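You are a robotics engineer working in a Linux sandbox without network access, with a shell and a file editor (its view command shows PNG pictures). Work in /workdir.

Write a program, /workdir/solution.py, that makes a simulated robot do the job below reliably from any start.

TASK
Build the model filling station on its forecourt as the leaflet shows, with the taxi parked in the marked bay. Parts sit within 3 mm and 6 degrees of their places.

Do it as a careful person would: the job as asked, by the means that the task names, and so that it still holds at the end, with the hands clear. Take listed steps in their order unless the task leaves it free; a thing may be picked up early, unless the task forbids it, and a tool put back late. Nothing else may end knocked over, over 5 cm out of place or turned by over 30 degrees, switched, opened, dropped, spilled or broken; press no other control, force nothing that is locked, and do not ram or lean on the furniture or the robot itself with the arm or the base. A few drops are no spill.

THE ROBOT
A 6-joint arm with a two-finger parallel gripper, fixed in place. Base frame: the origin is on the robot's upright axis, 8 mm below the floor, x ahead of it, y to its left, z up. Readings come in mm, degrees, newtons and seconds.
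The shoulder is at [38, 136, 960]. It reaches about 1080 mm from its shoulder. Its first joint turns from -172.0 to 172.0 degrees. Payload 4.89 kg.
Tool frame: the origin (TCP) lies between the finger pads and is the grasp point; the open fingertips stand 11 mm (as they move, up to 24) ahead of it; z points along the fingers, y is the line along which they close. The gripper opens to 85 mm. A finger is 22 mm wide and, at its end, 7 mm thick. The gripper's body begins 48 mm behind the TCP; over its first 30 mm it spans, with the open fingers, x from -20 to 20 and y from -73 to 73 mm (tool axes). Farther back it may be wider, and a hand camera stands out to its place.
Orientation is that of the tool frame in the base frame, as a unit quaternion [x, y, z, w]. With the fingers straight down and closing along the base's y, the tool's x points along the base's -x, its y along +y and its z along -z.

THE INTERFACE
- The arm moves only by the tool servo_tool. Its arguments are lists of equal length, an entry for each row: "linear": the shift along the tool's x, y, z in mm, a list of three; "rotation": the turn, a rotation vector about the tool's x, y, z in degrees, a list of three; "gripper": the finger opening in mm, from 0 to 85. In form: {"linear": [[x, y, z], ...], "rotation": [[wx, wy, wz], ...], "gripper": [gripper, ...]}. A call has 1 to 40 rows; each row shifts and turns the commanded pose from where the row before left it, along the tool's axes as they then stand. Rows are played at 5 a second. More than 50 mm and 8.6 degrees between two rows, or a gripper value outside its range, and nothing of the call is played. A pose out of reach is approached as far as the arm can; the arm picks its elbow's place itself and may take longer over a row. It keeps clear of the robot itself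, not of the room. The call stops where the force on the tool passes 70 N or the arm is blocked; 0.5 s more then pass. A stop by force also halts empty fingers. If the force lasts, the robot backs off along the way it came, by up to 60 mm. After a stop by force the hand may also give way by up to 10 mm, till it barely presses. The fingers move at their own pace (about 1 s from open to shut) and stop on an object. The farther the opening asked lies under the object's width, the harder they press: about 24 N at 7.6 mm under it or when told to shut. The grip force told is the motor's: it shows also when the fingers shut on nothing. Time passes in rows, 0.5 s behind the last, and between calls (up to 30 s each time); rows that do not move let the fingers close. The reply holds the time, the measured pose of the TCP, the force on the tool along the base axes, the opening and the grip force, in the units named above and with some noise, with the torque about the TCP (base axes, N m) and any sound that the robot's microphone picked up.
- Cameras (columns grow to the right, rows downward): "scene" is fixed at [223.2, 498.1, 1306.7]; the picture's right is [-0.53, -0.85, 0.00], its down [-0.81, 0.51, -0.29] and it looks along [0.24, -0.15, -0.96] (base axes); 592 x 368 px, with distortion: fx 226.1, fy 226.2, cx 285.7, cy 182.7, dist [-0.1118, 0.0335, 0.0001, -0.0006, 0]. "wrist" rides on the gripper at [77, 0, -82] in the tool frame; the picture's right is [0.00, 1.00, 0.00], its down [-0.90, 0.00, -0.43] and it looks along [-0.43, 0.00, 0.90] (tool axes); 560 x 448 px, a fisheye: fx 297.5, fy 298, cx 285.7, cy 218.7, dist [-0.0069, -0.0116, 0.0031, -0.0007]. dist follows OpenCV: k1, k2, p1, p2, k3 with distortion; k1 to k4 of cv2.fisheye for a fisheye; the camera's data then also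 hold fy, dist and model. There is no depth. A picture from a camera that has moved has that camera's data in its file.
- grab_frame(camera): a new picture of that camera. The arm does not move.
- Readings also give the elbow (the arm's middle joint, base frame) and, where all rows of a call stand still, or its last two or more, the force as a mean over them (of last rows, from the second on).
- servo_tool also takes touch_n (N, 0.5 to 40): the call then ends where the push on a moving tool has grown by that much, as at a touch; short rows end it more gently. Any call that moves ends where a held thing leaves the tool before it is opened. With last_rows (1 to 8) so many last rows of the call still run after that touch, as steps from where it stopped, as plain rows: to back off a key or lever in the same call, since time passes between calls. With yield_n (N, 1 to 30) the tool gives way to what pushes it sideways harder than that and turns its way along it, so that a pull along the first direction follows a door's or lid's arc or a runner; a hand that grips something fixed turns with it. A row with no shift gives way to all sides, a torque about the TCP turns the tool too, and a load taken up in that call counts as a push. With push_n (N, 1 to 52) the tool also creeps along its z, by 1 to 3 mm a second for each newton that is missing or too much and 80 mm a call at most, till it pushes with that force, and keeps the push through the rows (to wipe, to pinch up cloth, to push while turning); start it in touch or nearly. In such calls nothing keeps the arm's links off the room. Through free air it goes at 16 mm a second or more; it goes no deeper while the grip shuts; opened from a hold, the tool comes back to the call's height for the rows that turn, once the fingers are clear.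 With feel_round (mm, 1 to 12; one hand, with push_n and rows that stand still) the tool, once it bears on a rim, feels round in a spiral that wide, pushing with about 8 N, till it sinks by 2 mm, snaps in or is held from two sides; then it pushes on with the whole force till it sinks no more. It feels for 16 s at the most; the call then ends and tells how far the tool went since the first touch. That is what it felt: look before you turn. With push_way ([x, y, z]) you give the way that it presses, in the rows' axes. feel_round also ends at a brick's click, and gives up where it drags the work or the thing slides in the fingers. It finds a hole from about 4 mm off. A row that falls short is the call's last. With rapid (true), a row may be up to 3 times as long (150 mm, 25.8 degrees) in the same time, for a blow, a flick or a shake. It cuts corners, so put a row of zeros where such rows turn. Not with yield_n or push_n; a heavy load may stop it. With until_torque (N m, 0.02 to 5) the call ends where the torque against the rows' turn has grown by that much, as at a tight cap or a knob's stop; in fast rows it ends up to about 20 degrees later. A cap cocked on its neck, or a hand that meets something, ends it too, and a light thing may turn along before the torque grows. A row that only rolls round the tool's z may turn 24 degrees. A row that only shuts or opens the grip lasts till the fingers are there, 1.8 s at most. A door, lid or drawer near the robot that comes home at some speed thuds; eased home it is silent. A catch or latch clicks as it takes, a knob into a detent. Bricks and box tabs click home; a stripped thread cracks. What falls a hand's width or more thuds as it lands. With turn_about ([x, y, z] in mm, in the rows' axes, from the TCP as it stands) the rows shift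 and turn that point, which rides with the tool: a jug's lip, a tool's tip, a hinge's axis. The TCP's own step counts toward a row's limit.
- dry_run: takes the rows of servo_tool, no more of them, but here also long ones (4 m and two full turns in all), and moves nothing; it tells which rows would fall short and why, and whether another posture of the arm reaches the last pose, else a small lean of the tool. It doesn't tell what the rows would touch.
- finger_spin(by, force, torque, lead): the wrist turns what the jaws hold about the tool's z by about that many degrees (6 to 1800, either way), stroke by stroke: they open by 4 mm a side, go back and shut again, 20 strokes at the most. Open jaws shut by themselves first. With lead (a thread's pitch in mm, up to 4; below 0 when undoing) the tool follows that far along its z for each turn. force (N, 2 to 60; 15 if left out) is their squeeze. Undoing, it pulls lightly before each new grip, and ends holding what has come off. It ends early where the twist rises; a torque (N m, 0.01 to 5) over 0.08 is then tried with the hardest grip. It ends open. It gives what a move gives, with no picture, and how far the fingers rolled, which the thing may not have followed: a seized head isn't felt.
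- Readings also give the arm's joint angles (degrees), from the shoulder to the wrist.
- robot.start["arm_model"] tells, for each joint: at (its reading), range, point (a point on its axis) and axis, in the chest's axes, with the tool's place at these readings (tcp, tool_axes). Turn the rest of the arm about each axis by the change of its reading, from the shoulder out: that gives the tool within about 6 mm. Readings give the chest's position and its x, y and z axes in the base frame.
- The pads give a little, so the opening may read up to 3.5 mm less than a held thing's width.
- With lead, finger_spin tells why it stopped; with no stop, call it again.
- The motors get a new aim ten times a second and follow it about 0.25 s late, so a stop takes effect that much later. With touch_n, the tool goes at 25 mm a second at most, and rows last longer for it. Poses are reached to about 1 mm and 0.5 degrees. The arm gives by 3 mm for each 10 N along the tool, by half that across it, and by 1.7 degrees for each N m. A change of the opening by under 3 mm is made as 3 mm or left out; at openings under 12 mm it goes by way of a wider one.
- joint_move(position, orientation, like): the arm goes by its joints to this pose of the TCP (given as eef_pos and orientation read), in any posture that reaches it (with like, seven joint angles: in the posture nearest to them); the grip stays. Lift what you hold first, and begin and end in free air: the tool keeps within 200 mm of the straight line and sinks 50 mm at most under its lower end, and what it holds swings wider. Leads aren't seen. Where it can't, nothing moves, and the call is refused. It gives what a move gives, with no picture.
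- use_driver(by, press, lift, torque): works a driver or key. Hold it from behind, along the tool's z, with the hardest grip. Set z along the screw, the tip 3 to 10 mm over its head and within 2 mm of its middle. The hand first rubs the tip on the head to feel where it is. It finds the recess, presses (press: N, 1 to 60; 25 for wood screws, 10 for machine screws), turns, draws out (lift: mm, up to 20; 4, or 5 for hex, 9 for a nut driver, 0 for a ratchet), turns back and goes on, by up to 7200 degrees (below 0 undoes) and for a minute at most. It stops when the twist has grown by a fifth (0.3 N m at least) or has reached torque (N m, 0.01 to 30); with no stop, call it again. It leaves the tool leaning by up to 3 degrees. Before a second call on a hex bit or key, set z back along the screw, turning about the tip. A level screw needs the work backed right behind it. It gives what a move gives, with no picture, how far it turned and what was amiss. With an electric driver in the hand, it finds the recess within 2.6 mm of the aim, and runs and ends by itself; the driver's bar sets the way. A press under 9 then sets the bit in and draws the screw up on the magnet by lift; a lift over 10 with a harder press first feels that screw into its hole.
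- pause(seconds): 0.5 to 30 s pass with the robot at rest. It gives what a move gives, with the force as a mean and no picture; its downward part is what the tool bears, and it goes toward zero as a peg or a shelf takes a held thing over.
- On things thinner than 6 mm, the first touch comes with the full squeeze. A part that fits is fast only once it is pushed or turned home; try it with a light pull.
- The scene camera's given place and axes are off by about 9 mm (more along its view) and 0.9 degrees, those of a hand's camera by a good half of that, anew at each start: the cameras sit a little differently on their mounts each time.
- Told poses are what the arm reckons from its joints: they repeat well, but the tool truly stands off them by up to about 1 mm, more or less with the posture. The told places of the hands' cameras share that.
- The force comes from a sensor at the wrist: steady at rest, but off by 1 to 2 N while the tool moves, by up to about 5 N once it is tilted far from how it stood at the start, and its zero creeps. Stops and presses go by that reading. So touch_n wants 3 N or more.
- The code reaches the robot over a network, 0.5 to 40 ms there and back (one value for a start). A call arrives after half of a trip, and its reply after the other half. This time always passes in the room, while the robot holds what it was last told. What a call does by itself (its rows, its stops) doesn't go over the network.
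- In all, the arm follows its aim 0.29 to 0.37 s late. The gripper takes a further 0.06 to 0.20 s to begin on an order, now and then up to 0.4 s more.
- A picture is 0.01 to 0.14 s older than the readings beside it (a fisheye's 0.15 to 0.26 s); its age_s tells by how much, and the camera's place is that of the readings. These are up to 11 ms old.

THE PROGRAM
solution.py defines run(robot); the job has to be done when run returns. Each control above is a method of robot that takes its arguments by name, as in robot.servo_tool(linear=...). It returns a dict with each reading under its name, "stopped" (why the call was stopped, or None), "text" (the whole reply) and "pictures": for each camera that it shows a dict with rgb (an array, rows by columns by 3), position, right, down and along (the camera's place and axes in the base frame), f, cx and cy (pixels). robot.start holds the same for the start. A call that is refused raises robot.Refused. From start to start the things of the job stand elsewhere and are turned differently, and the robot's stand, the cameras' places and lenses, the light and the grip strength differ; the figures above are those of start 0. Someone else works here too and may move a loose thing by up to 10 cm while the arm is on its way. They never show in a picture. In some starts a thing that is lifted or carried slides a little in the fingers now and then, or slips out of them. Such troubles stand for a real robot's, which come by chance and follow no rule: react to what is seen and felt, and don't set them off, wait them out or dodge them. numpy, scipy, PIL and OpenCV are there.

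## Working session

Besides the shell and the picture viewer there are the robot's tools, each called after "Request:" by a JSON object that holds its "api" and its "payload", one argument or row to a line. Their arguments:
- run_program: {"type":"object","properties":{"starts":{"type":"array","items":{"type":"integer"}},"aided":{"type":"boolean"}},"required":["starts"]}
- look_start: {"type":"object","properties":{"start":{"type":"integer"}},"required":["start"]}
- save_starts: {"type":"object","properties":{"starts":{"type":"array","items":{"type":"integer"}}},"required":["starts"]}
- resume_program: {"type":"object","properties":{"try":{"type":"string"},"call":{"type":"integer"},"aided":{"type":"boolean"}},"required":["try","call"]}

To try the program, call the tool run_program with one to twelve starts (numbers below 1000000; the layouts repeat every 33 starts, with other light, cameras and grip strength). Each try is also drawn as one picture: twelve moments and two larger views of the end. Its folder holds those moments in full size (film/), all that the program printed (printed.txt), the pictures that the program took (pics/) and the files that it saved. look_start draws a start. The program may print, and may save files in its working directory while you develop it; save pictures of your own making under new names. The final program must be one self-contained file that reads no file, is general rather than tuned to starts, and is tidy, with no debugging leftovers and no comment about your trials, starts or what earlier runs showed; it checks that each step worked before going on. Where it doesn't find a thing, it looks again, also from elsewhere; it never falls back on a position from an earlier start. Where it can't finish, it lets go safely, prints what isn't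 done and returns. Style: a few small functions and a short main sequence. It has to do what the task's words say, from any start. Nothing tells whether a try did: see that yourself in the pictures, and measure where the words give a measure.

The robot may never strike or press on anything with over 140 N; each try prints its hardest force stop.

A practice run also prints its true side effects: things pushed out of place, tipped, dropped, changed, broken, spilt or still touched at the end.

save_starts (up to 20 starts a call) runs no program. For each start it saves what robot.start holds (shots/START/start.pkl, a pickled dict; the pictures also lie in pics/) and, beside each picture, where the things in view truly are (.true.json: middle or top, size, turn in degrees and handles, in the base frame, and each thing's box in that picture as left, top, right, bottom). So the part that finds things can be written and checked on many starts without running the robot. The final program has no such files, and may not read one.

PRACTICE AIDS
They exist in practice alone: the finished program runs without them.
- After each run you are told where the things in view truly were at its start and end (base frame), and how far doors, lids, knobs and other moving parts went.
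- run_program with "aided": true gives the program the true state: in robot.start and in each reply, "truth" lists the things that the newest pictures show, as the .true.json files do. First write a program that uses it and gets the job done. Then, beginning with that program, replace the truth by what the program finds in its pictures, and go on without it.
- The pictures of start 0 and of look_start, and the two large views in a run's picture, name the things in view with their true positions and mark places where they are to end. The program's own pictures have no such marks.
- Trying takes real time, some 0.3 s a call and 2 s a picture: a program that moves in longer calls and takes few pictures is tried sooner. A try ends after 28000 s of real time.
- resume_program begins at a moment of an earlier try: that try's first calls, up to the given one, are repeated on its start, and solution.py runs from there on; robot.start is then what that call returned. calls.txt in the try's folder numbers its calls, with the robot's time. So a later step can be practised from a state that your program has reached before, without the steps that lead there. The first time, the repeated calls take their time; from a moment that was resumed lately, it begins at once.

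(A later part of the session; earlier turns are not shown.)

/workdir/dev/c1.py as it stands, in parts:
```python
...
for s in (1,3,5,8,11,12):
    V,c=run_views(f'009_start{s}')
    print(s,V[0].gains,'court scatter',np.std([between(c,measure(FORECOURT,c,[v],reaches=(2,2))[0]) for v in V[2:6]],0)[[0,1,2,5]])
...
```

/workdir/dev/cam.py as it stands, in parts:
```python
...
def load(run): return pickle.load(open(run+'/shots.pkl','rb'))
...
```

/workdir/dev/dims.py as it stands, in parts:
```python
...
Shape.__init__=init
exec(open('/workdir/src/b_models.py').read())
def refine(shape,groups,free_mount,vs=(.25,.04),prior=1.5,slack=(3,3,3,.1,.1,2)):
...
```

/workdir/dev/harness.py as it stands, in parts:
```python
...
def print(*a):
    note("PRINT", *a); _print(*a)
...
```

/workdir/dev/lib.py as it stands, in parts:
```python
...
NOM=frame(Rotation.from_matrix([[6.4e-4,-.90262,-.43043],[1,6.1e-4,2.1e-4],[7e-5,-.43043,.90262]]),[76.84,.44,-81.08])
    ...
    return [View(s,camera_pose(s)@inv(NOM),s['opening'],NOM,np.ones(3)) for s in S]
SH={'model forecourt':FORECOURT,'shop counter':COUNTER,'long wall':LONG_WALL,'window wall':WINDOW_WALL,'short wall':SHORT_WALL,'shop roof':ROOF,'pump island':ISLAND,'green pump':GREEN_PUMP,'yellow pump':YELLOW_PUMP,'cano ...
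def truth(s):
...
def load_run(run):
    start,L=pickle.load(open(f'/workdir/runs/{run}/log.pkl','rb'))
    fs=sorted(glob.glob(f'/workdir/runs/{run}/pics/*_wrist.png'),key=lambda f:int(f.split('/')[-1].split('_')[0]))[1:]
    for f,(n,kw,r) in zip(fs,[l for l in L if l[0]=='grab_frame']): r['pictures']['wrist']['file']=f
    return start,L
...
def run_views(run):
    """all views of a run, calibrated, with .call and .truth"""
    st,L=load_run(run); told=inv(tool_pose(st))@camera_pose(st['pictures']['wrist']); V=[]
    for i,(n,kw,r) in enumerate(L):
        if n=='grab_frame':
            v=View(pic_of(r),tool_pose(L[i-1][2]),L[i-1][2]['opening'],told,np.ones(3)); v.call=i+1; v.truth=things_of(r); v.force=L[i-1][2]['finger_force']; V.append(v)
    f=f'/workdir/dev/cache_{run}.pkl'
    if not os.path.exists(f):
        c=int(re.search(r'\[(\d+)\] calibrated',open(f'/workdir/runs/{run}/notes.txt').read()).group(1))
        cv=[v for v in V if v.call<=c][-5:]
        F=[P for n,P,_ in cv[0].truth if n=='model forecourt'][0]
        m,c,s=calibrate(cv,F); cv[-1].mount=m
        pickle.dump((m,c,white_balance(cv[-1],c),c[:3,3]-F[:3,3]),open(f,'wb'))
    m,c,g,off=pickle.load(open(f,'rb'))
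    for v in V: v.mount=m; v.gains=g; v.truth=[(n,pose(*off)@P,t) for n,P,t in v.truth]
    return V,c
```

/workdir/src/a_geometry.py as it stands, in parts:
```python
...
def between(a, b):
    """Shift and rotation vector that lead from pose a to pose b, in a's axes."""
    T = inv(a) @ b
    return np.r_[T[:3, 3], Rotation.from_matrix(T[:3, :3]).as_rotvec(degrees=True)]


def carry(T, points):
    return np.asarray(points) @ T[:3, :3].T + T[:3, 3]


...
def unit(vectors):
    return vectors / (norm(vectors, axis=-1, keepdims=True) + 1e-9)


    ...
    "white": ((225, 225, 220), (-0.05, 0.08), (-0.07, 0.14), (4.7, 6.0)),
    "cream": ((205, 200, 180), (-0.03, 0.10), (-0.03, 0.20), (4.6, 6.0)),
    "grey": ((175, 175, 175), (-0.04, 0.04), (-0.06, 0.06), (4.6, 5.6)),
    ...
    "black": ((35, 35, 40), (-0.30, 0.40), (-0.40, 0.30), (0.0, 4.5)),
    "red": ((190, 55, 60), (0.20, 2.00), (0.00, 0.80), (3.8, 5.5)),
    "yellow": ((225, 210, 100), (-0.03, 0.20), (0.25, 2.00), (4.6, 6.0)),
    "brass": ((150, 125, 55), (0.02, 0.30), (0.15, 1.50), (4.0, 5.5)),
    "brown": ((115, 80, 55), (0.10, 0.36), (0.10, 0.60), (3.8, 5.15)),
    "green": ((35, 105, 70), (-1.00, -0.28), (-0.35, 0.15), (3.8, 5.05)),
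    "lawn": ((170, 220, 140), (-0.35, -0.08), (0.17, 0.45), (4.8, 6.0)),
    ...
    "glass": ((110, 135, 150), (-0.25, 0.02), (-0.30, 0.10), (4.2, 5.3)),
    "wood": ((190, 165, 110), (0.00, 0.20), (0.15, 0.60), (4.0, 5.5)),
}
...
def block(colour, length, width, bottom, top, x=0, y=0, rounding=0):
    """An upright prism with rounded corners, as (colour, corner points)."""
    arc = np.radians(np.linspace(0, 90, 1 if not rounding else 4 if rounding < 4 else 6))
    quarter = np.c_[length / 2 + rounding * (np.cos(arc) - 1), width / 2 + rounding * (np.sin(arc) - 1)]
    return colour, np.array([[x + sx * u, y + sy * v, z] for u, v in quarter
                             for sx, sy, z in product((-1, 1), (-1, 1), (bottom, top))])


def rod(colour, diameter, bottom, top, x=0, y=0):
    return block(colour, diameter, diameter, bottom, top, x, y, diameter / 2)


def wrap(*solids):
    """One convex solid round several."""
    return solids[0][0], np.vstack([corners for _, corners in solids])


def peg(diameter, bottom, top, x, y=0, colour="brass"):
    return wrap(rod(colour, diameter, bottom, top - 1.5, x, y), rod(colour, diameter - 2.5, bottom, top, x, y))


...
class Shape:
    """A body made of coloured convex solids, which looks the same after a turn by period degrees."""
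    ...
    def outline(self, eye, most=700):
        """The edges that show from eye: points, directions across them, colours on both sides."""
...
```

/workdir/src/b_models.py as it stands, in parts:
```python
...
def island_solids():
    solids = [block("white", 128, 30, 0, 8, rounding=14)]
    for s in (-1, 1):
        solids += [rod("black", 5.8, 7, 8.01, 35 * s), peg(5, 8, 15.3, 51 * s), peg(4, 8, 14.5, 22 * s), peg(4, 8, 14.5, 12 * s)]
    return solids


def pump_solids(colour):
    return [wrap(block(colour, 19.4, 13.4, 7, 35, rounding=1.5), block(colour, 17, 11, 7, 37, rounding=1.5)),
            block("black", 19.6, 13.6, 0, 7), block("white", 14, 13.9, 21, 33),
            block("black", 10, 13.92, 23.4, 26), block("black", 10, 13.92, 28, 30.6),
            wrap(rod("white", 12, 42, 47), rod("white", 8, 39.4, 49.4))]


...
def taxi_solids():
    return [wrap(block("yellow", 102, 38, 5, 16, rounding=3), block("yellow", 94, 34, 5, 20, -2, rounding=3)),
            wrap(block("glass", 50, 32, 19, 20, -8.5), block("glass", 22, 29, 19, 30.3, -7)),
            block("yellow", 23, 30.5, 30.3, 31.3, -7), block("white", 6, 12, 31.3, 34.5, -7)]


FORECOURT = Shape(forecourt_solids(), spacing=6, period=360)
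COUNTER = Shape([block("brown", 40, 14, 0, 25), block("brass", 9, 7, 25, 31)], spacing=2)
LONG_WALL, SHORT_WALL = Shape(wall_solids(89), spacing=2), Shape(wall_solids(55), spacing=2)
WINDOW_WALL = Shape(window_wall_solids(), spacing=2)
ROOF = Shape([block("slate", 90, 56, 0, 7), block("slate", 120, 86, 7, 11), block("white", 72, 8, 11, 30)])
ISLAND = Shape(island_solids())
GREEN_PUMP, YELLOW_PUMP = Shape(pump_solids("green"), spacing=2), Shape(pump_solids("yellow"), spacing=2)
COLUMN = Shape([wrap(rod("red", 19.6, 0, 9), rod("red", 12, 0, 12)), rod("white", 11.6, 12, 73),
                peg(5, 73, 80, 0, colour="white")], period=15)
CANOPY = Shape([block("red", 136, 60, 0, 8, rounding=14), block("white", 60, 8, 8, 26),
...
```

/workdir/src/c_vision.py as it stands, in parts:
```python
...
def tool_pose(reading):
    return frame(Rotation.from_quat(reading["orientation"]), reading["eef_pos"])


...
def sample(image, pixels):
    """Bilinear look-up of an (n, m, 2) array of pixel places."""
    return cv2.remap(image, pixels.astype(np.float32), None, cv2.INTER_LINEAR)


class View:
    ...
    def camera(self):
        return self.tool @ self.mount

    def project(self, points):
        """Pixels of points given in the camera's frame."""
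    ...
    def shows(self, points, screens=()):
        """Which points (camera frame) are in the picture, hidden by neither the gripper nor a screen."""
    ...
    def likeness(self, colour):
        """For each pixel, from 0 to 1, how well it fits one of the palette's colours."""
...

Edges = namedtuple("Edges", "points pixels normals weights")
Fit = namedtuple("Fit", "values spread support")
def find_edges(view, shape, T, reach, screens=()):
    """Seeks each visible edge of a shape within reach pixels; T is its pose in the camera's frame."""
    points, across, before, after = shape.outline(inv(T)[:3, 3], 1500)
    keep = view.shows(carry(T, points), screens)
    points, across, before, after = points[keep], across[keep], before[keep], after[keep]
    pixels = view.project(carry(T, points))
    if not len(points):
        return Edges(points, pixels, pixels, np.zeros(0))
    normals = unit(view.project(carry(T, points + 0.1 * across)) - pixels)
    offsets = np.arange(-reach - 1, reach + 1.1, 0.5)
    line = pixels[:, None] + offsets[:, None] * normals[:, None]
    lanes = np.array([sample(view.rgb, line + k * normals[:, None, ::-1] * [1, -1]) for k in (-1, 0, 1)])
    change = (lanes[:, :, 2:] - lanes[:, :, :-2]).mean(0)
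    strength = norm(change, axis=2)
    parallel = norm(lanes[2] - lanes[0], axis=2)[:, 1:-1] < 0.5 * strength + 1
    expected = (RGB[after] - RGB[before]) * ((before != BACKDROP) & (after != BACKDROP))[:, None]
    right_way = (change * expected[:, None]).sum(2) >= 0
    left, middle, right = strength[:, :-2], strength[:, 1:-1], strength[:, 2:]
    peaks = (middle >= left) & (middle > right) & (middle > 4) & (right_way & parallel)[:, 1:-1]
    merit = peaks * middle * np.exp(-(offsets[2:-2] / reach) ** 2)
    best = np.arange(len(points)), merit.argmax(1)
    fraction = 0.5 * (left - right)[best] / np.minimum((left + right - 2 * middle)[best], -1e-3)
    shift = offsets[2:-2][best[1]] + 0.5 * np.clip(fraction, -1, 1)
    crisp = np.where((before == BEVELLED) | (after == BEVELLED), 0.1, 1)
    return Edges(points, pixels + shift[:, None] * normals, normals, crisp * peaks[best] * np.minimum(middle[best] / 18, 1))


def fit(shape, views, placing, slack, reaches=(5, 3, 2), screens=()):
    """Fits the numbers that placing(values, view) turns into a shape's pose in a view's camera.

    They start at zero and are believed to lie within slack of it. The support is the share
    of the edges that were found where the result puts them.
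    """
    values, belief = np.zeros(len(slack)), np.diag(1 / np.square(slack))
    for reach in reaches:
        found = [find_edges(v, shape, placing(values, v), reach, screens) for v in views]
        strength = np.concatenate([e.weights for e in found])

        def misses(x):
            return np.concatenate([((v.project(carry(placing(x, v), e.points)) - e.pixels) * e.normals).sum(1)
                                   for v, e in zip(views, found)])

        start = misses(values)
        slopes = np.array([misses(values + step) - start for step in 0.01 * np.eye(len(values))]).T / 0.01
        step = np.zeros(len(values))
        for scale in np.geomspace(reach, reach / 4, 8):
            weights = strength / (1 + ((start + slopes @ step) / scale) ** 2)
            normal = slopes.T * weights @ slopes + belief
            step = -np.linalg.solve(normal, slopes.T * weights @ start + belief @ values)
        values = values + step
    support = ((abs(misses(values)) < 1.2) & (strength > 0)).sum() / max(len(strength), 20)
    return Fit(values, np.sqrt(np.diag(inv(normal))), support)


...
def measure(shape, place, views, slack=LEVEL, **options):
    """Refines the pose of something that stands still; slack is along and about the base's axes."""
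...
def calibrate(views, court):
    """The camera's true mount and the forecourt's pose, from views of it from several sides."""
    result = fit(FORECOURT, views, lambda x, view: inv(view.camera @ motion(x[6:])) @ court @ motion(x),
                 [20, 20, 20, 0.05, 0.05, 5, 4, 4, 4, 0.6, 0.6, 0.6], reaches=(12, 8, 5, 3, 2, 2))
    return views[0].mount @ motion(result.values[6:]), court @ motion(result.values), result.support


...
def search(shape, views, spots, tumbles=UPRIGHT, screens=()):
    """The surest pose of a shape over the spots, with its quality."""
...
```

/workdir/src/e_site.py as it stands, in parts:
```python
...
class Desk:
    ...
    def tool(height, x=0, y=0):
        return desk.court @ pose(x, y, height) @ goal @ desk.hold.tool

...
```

View /workdir/dev/m.png

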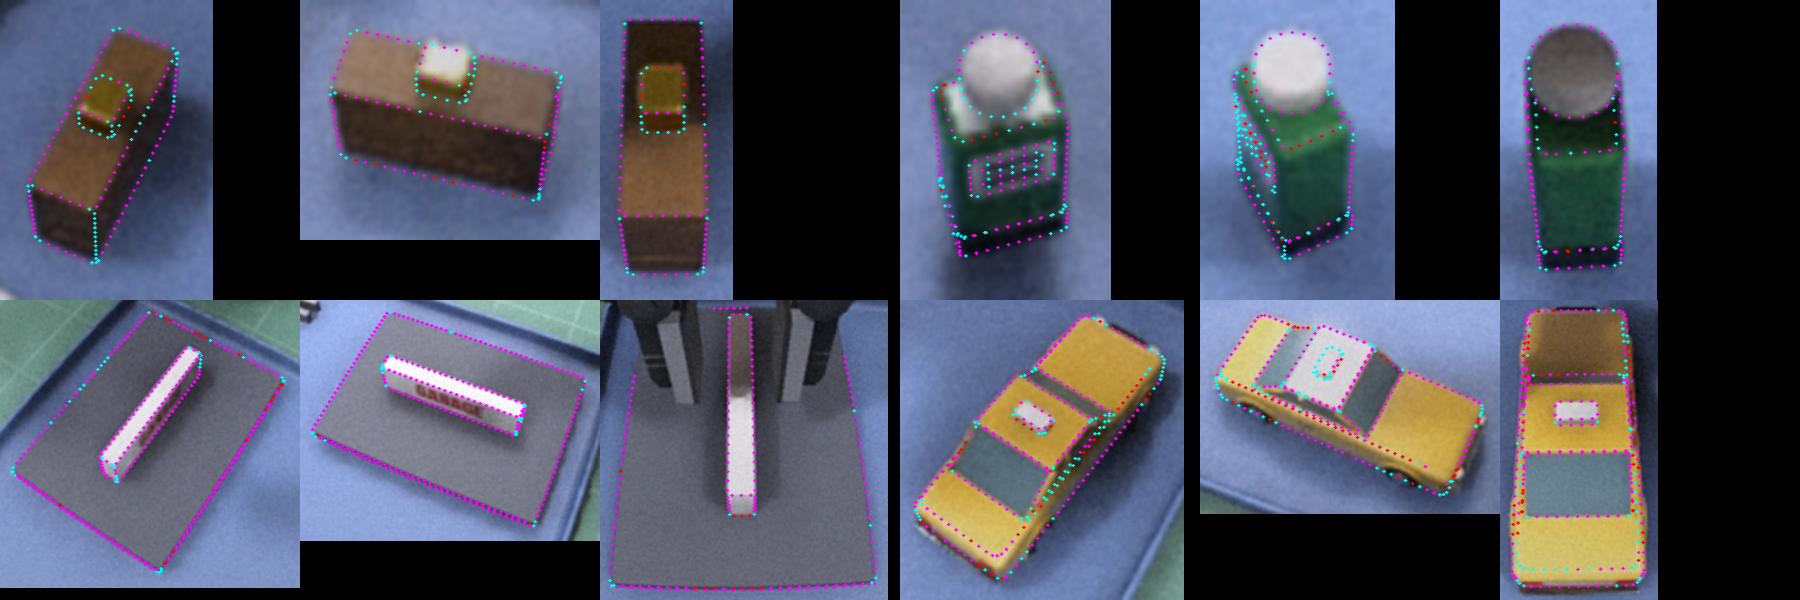

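```bash
cd /workdir/dev && grep -v survey ../runs/009_start5/notes.txt | sed -n '3,34p' | cut -c1-130; grep -A12 "inspect shop counter \[0.44" ../runs/009_start11/notes.txt | cut -c1-130
```

```text
[21] calibrated 0.80 [-0.04 2.41 1.1 0. 0.3 0.18]
[33] pull 0
[39] inspect shop counter [0.49 0.47] err[-0.9 0.2 -2.1] -0.1 tilt 0
[39] plan True 40 [-0. 0. 60.84] [ -0.02 0.08 -13.58]
[42] last look None err[-0.9 0.2 -2. ] 0.0 tilt 0
[45] gripped 40.00 28.80 [-0.7, -0.2, 1.1] [-0.21 0.54 0.73 0. 0.26 0.3 ]
[49] load [-0.02 0. -0.01 -0. -0. 0. ] 0.21 loose [-1.09 -0.02 0.04 0.01 -0.46 -0.01] 0.64 err[-0.4 0.3 -2.3] -0.2 tilt 1
[49] court [0.21 0.09 0.05 0.05] 0.79
[52] load [ 0.01 -0.01 0. 0. -0. -0. ] 0.56 loose [-0.79 -0.02 1.73 0. -0.38 -0.01] 0.64 err[ 1.2 1.1 -2.5] -0.2 tilt 0
[52] court [-0.29 -0.14 -0.01 -0.03] 0.89
[54] probe [0 0] [-0.62 -0.28 -2.81 -0.11 0.14 0.09] [-0.1, -0.1, -0.7] [0.01, -0.01, 0.0] True
[56] probe [0.7 0. ] [-0.32 0.06 1.7 -0.09 -0.22 0.2 ] [0.1, 0.8, 1.0] [-0.06, -0.07, 0.01] True
[64] inspect shop counter [0.54 0.51] err[ 0.2 -0.2 -2.7] 0.2 tilt 0
[70] inspect window wall [0.59 0.56] err[-0.5 -0.9 -0.4] -0.2 tilt 0
[70] plan True 5 [-0. -0. 62.92] [ 0.04 0.08 75.81]
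[73] last look 0.64 err[-0.3 -0.8 -0.8] -0.2 tilt 0
[76] gripped 4.70 26.00 [-0.9, 0.0, 0.3] [-0.12 -0.06 -0.49 0.05 0.1 -0.08]
[80] load [ 0. -0.07 0. 0. 0. -0.05] 0.75 loose [-0.07 -0.12 1.68 0.01 -0.08 -0.08] 0.81 err[ 0.7 -0.5 -1.2] 0.3 tilt 0
[80] court [ 0.1 -0.99 -0.07 -0.18] 0.80
[83] load [ 0. -0.04 0. 0. -0. -0.03] 0.71 loose [ 0.22 -0.07 0.32 0. -0.37 -0.04] 0.75 err[ 0.9 -0.6 -0.4] 0.3 tilt 0
[83] court [0.12 0.19 0.14 0.06] 0.83
[85] probe [0 0] [-0.19 0.13 0.06 -0.07 -0.03 0.26] [0.3, 0.1, 0.6] [0.0, 0.01, 0.02] True
[93] inspect window wall [0.45 0.42] err[ 0.6 0.3 -1.5] -0.1 tilt 0
[99] inspect long wall [0.7 0.67] err[-0.3 -0.5 -0.5] -0.2 tilt 0
[99] plan True 5 [ 0. 0. 65.11] [ 0.04 0.08 76.91]
[102] last look 0.58 err[-0.1 -0.4 -1. ] -0.3 tilt 0
[105] gripped 4.70 26.10 [-0.3, 0.2, 0.3] [ 0.23 -0.1 0.29 -0.05 -0.1 -0.1 ]
[109] load [-0.01 -0.07 -0. 0. -0. -0.05] 0.83 loose [-0.53 -0.13 1.04 0.01 -0.11 -0.09] 0.83 err[ 0.6 -0.8 -1.5] 0.3 tilt 0
[109] court [ 0.01 -0.07 0.03 -0.18] 0.86
[112] load [-0.01 -0.03 -0. 0. -0. -0.02] 0.80 loose [-0.42 -0.05 0.76 0.01 -0.13 -0.04] 0.82 err[ 0.1 -0.4 -2.1] -0.2 tilt 0
[112] court [0.21 0.25 0.1 0.08] 0.85
[114] probe [0 0] [0.3 0.35 1.2 0.08 0.02 0.18] [-0.6, 0.3, 1.0] [-0.05, -0.1, 0.01] True
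[144] inspect shop counter [0.44 0.42] err[ 0.9 0.2 -1.7] -0.6 tilt 0
[144] plan True 14 [ 0. -0. -80.85] [ 0.06 0.03 76.74]
[147] last look 0.51 err[ 0.5 0.3 -0.7] -0.5 tilt 0
[150] gripped 14.10 41.70 [-0.4, -0.2, 0.5] [ 0.1 -0.14 0. 0.15 -0.17 0.16]
[154] load [-0. 0.01 0. -0. -0. 0. ] 0.60 loose [-1.75 0.02 1.77 0. -1.7 0. ] 0.71 err[ 0.1 -0.4 -1. ] -0.1 tilt 0
[154] court [ 0.26 -0.43 -0.28 0.01] 0.84
[157] load [-0. 0. 0. 0. 0. 0.] 0.74 loose [-0.44 0. 0.82 0. 0.68 -0. ] 0.74 err[ 1.4 -1.5 -2.9] -0.1 tilt 2
[157] court [-0. 0.44 -0.11 0. ] 0.89
[159] probe [0 0] [ 0.17 0.07 -4.18 0.11 -0.25 -0.25] [-0.2, -0.4, 1.1] [0.07, -0.06, 0.01] True
[161] probe [0.7 0. ] [ 0.55 -0.47 -4.67 -0.27 0.04 0.15] [0.0, -0.3, 1.1] [0.07, -0.03, 0.01] True
[163] probe [0.35 0.61] [ 0.12 0.42 -4.58 -0.27 0.04 0.15] [-0.1, 0.1, 0.6] [0.04, -0.04, 0.01] True
[165] probe [-0.35 0.61] [-0.09 -0.47 -4.69 0.46 -0.04 -0.35] [0.5, -0.4, 1.0] [0.09, 0.02, 0.0] True
[167] probe [-0.7 0. ] [ 0.66 0.53 -4.67 -0.22 0.15 0.15] [0.0, 0.0, 1.0] [0.04, -0.02, -0.01] True
```

```bash
cd /workdir/dev && cat > b1.py <<'E'
from lib import *
import lib
from collections import defaultdict
src=open('../src/c_vision.py').read()
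alt=src.replace('"points pixels normals weights"','"points pixels normals weights contrast"').replace("pixels, np.zeros(0))","pixels, np.zeros(0), np.zeros(0))").replace("np.minimum(middle[best] / 18, 1))","np.minimum(middle[best] / 18, 1), np.tanh(change[:,1:-1][best].mean(1)/lanes[1][:,2:-2][best].mean(1)*2))")
alt=alt.replace("""        start = misses(values)
""","""        start = misses(values); pol=np.concatenate([e.contrast for e in found])
""").replace("""        step = np.zeros(len(values))
""","""        step = np.zeros(len(values)); start=start+BIAS*pol
""").replace("    return Fit(values,","    global EST; EST=(weights*pol*(start+slopes@step)).sum()/(weights*pol*pol).sum()\n    return Fit(values,")
exec(alt,lib.__dict__)
SH['shop counter']=Shape([block("brown", 40, 14, 0, 24), block("brass", 9, 8, 24, 31)], spacing=2)
data=[]
for s in (1,3,5,11):
    V,c=run_views(f'009_start{s}'); notes=open(f'../runs/009_start{s}/notes.txt').read()
    cc=int(re.search(r'\[(\d+)\] calibrated',notes).group(1))
    tr=[]
    for m in re.finditer(r'\[(\d+)\] last look',notes):
        i=[v.call for v in V].index(int(m.group(1))); vs=V[i-2:i+1]
        n,P,t=min(vs[0].truth+vs[1].truth,key=lambda e:norm(e[1][:2,3]-vs[2].tool[:2,3])+1000*(e[0]=='model forecourt')); tr.append((n,P,vs))
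    data.append((s,V,c,[v for v in V if v.call<=cc][-5:],tr))
for B in (0,-.3,-.6):
    lib.BIAS=B; D=defaultdict(list); print('BIAS',B)
    for s,V,c,cv,tr in data:
        m,c2,sup=lib.calibrate(cv,c); E=[lib.EST]
        for v in V: v.mount=m
        for n,P,vs in tr:
            Q,sup=lib.measure(SH[n],P,vs,[3,3,3,.01,.01,3]); z=Q[2,3]-c2[2,3]; D[n].append(z-min((0,4,16),key=lambda f:abs(f-P[2,3]+c[2,3]))); E.append(lib.EST)
        print(s,between(NOM,m),'est',round(E[0],2),round(np.median(E),2))
    print('; '.join(f'{n.split()[-1]} {np.mean(z):.1f}±{np.std(z):.1f}' for n,z in D.items()))
E
python3 b1.py
```

```text
BIAS 0
1 [-2.16 -0.87  0.38 -0.53  0.2   0.6 ] est 0.22 0.06
3 [ 2.99 -4.95  2.2   0.65  0.46 -0.03] est 0.37 0.24
5 [0.05 2.8  0.83 0.09 0.31 0.21] est 0.32 0.09
11 [ 2.56 -8.03 -7.2   0.34  0.17  0.07] est 0.15 0.05
counter -0.4±0.2; wall 0.1±0.5; wall -0.3±0.5; wall -0.3±0.3; roof -0.6±0.3; island 0.9±0.1; pump 0.2±0.3; pump 0.4±0.0; column 1.9±3.4; canopy -0.3±0.2; sign 0.3±0.2; taxi 0.4±0.1
BIAS -0.3
1 [-2.13 -0.92  0.33 -0.55  0.19  0.62] est 0.05 -0.1
3 [ 2.98 -5.02  2.17  0.63  0.47 -0.05] est 0.22 0.04
5 [0.07 2.76 0.73 0.08 0.31 0.21] est 0.17 -0.06
11 [ 2.56 -8.13 -7.23  0.32  0.17  0.09] est -0.0 -0.15
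counter -0.3±0.3; wall 0.1±0.5; wall -0.1±0.5; wall -0.2±0.3; roof -0.6±0.3; island 0.9±0.1; pump 0.3±0.4; pump 0.4±0.1; column 1.9±3.4; canopy -0.2±0.2; sign 0.4±0.2; taxi 0.4±0.1
BIAS -0.6
1 [-2.14 -0.94  0.24 -0.56  0.2   0.61] est -0.13 -0.26
3 [ 2.91 -5.09  2.13  0.62  0.48 -0.08] est 0.06 -0.16
5 [0.06 2.7  0.67 0.07 0.31 0.2 ] est 0.02 -0.2
11 [ 2.56 -8.2  -7.28  0.3   0.17  0.1 ] est -0.15 -0.32
counter -0.2±0.3; wall 0.2±0.5; wall 0.0±0.6; wall -0.1±0.3; roof -0.5±0.3; island 0.9±0.1; pump 0.4±0.4; pump 0.5±0.1; column 1.9±3.4; canopy -0.2±0.2; sign 0.4±0.2; taxi 0.4±0.1<string>:91: RuntimeWarning: divide by zero encountered in divide
```

```bash
cd /workdir && python3 - <<'E'
p='src/b_models.py'; s=open(p).read()
s=s.replace('''block("white", 128, 30, 0, 8, rounding=14)''','''block("white", 128, 30, 0, 9, rounding=14)''')
s=s.replace('''[rod("black", 5.8, 7, 8.01, 35 * s), peg(5, 8, 15.3, 51 * s), peg(4, 8, 14.5, 22 * s), peg(4, 8, 14.5, 12 * s)]''','''[rod("black", 5.8, 8, 9.01, 35 * s), peg(5, 9, 16, 51 * s), peg(4, 9, 15, 22 * s), peg(4, 9, 15, 12 * s)]''')
s=s.replace('''block("brown", 40, 14, 0, 25), block("brass", 9, 7, 25, 31)''','''block("brown", 40, 14, 0, 24), block("brass", 9, 7.5, 24, 30)''')
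s=s.replace('''block("slate", 90, 56, 0, 7), block("slate", 120, 86, 7, 11), block("white", 72, 8, 11, 30)''','''block("slate", 120, 86, 6, 10), block("slate", 90, 56, 0, 6), block("white", 72, 8, 10, 30)''')
s=s.replace('''rod("white", 11.6, 12, 73)''','''rod("white", 11.4, 12, 74)''').replace("peg(5, 73, 80","peg(5, 74, 80")
s=s.replace('''            block("black", 19.6, 13.6, 0, 7), block("white", 14, 13.9, 21, 33),
            block("black", 10, 13.92, 23.4, 26), block("black", 10, 13.92, 28, 30.6),
''','''            block("black", 19.6, 13.6, 0, 7), block("label", 14, 13.9, 21, 33),
''')
s=s.replace('''    return [wrap(block("yellow", 102, 38, 5, 16, rounding=3), block("yellow", 94, 34, 5, 20, -2, rounding=3)),
            wrap(block("glass", 50, 32, 19, 20, -8.5), block("glass", 22, 29, 19, 30.3, -7)),
            block("yellow", 23, 30.5, 30.3, 31.3, -7), block("white", 6, 12, 31.3, 34.5, -7)]''','''    return [wrap(block("yellow", 101, 38, 5.5, 16.5, -1, rounding=3), block("yellow", 94, 34, 5.5, 20.5, -2, rounding=3)),
            wrap(block("glass", 50, 32, 19, 20.5, -9.5), block("glass", 22, 29, 19, 30.8, -8)),
            block("yellow", 23, 30.5, 30.8, 31.8, -8), block("white", 6, 12, 31.8, 35, -8),
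            block("black", 10, 36, 0, 5.5, -31), block("black", 10, 36, 0, 5.5, 31)]''')
open(p,'w').write(s)
p='src/a_geometry.py'; s=open(p).read()
s=s.replace('''(-0.03, 0.10), (-0.03, 0.20), (4.6, 6.0)),''','''(-0.03, 0.10), (-0.03, 0.22), (4.5, 6.0)),
    "label": ((170, 170, 170), (-0.15, 0.08), (-0.12, 0.25), (4.3, 6.0)),''')
s=s.replace('''(0.20, 2.00), (0.00, 0.80), (3.8, 5.5))''','''(0.16, 2.00), (0.00, 0.80), (3.7, 5.5))''')
s=s.replace('''(0.10, 0.36), (0.10, 0.60), (3.8, 5.15))''','''(0.10, 0.42), (0.05, 0.60), (3.7, 5.15))''')
s=s.replace('''(-1.00, -0.28), (-0.35, 0.15), (3.8, 5.05))''','''(-1.00, -0.20), (-0.28, 0.15), (3.7, 4.75))''')
s=s.replace('''(0.02, 0.30), (0.15, 1.50)''','''(0.02, 0.38), (0.15, 1.50)''')
s=s.replace('''    "wood": ((190''','''    "ground": ((110, 155, 130), (-0.60, -0.14), (-0.70, 0.15), (4.3, 5.5)),
    "wood": ((190''')
open(p,'w').write(s)
E
cd dev && cat > d1.py <<'E'
from lib import *
def hover_set(runs):
    out=[]
    for run in runs:
        V,c=run_views(run); st,L=load_run(run); notes=open(f'../runs/{run}/notes.txt').read()
        for m in re.finditer(r'\[(\d+)\] gripped',notes):
            k=int(m.group(1)); vs=[v for v in V if v.call<k][-3:]; hv=[v for v in V if v.call>k][:2]; tool=tool_pose(L[k-1][2])
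            n,P,t=min(vs[0].truth+vs[1].truth,key=lambda e:norm(e[1][:2,3]-tool[:2,3])+1000*(e[0]=='model forecourt'))
            if tool[2,2]>-.99 or hv[0].force<5 or hv[1].force<5: continue
            Q,_=measure(SH[n],P,vs,[3,3,3,.01,.01,3]); G=inv(tool)@Q; G[1,3]=0
            if n!='canopy column': G[:3,:3]=G[:3,:3].round()
            for v in hv:
                T=[T for a,T,_ in v.truth if a==n]; 
                sl=min(((v.tool@G)[:3,3]-T[:3,3] for T in T),key=norm)[2] if T else np.nan
                v.maps={}; out.append((run,n,G,v,sl))
    return out
if __name__=='__main__':
    H=hover_set([f'009_start{s}' for s in (1,3,5,8,11)]); pickle.dump(H,open('hover.pkl','wb')); print(len(H))
E
python3 d1.py; cat > d2.py <<'E'
from lib import *
from collections import defaultdict
H=pickle.load(open('hover.pkl','rb'))
def slide_marks(view, shape, place, drops):
    T = inv(view.camera) @ place
    points, across, before, after = shape.outline(inv(T)[:3, 3], 1500)
    points, across = carry(T, points), across @ T[:3, :3].T
    keep = view.shows(points)
    points, across, before, after = points[keep], across[keep], before[keep], after[keep]
    moved = points - drops[:, None, None] * view.camera[2, :3]
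    pixels = view.project(moved)
    normals = unit(view.project(moved + 0.1 * across) - pixels)
    weights = (unit(pixels[1] - pixels[0]) * normals[0]).sum(1) ** 2
    g=np.tanh(norm(sample(view.rgb,pixels+.7*normals)-sample(view.rgb,pixels-.7*normals),axis=2)/30)
    col=0
    for c in set(shape.colours):
        d=sample(view.likeness(c),pixels+2.5*normals)-sample(view.likeness(c),pixels-2.5*normals)
        col=col+d*((after==c)*1.-(before==c))
    return g@weights/weights.sum(),col@weights/weights.sum()
drops=np.arange(-8,14,.25); D=defaultdict(list)
for run,n,G,v,sl in H:
    g,c=slide_marks(v,SH[n],v.tool@G,drops); s=g+c; b=drops[s.argmax()]
    D[n].append(f"{b:.1f}/{s[abs(drops-b)>2.5].max()/s.max():.1f}"+(f"(T{sl:.0f})" if 2.5<abs(sl)<20 else ''))
for n in D: print(n,*D[n])
E
python3 d2.py
```

```text
100
shop counter 0.2/0.3 0.5/0.4 -0.2/0.4 -0.5/0.4 -0.8/0.3 -0.2/0.3 -0.5/0.6 -0.5/0.4 0.2/0.3 -0.5/0.4
window wall 0.5/0.8 0.5/0.7 -1.5/0.8 -1.2/0.8 -0.2/0.8 -0.5/0.7 0.5/0.8 0.5/0.8
long wall 0.5/0.8 0.2/0.7 3.2/0.8(T5) 3.0/0.8(T5) -1.0/0.8 -1.2/0.7 0.5/0.8 0.5/0.8
short wall -1.2/0.6 -1.2/0.6 0.2/0.7 -0.8/0.6 4.2/0.7(T8) 4.2/0.6(T8) -1.0/0.7 -1.2/0.7 -0.5/0.7 -0.5/0.7 -0.5/0.7 -0.2/0.7 -0.8/0.7 -1.0/0.7 -0.5/0.6 -0.5/0.6
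shop roof 0.0/0.8 -0.2/0.7 0.0/0.8 1.2/0.8 1.2/0.8 1.0/0.7
pump island 0.0/0.4 0.0/0.4 0.5/0.3 0.5/0.4 0.0/0.4 0.0/0.4
green pump -0.8/0.4 -0.8/0.4 -0.2/0.5 0.0/0.6 0.2/0.4 0.5/0.5
yellow pump -0.5/0.4 -0.5/0.4 -0.5/0.5 -0.5/0.5 -0.5/0.4 -0.8/0.6
canopy column -0.5/0.8 -0.2/0.6 -0.2/0.7 -0.2/0.7 -0.2/0.7 -0.5/0.6 -1.0/0.6 0.0/0.6 -0.5/0.7 -0.2/0.6 -0.5/0.7 -0.2/0.6 -0.5/0.6 -0.2/0.6
forecourt canopy 0.0/0.8 -0.5/0.8 -0.5/0.7 -0.8/0.7 -0.5/0.8 -0.5/0.8
pole sign 0.5/0.7 0.8/0.7 -0.8/0.7 -0.5/0.7 0.2/0.7 0.2/0.7 -0.8/0.7 -0.8/0.7
model taxi 0.0/0.4 0.0/0.5 0.0/0.6 0.0/0.5 0.8/0.4 0.8/0.4
```

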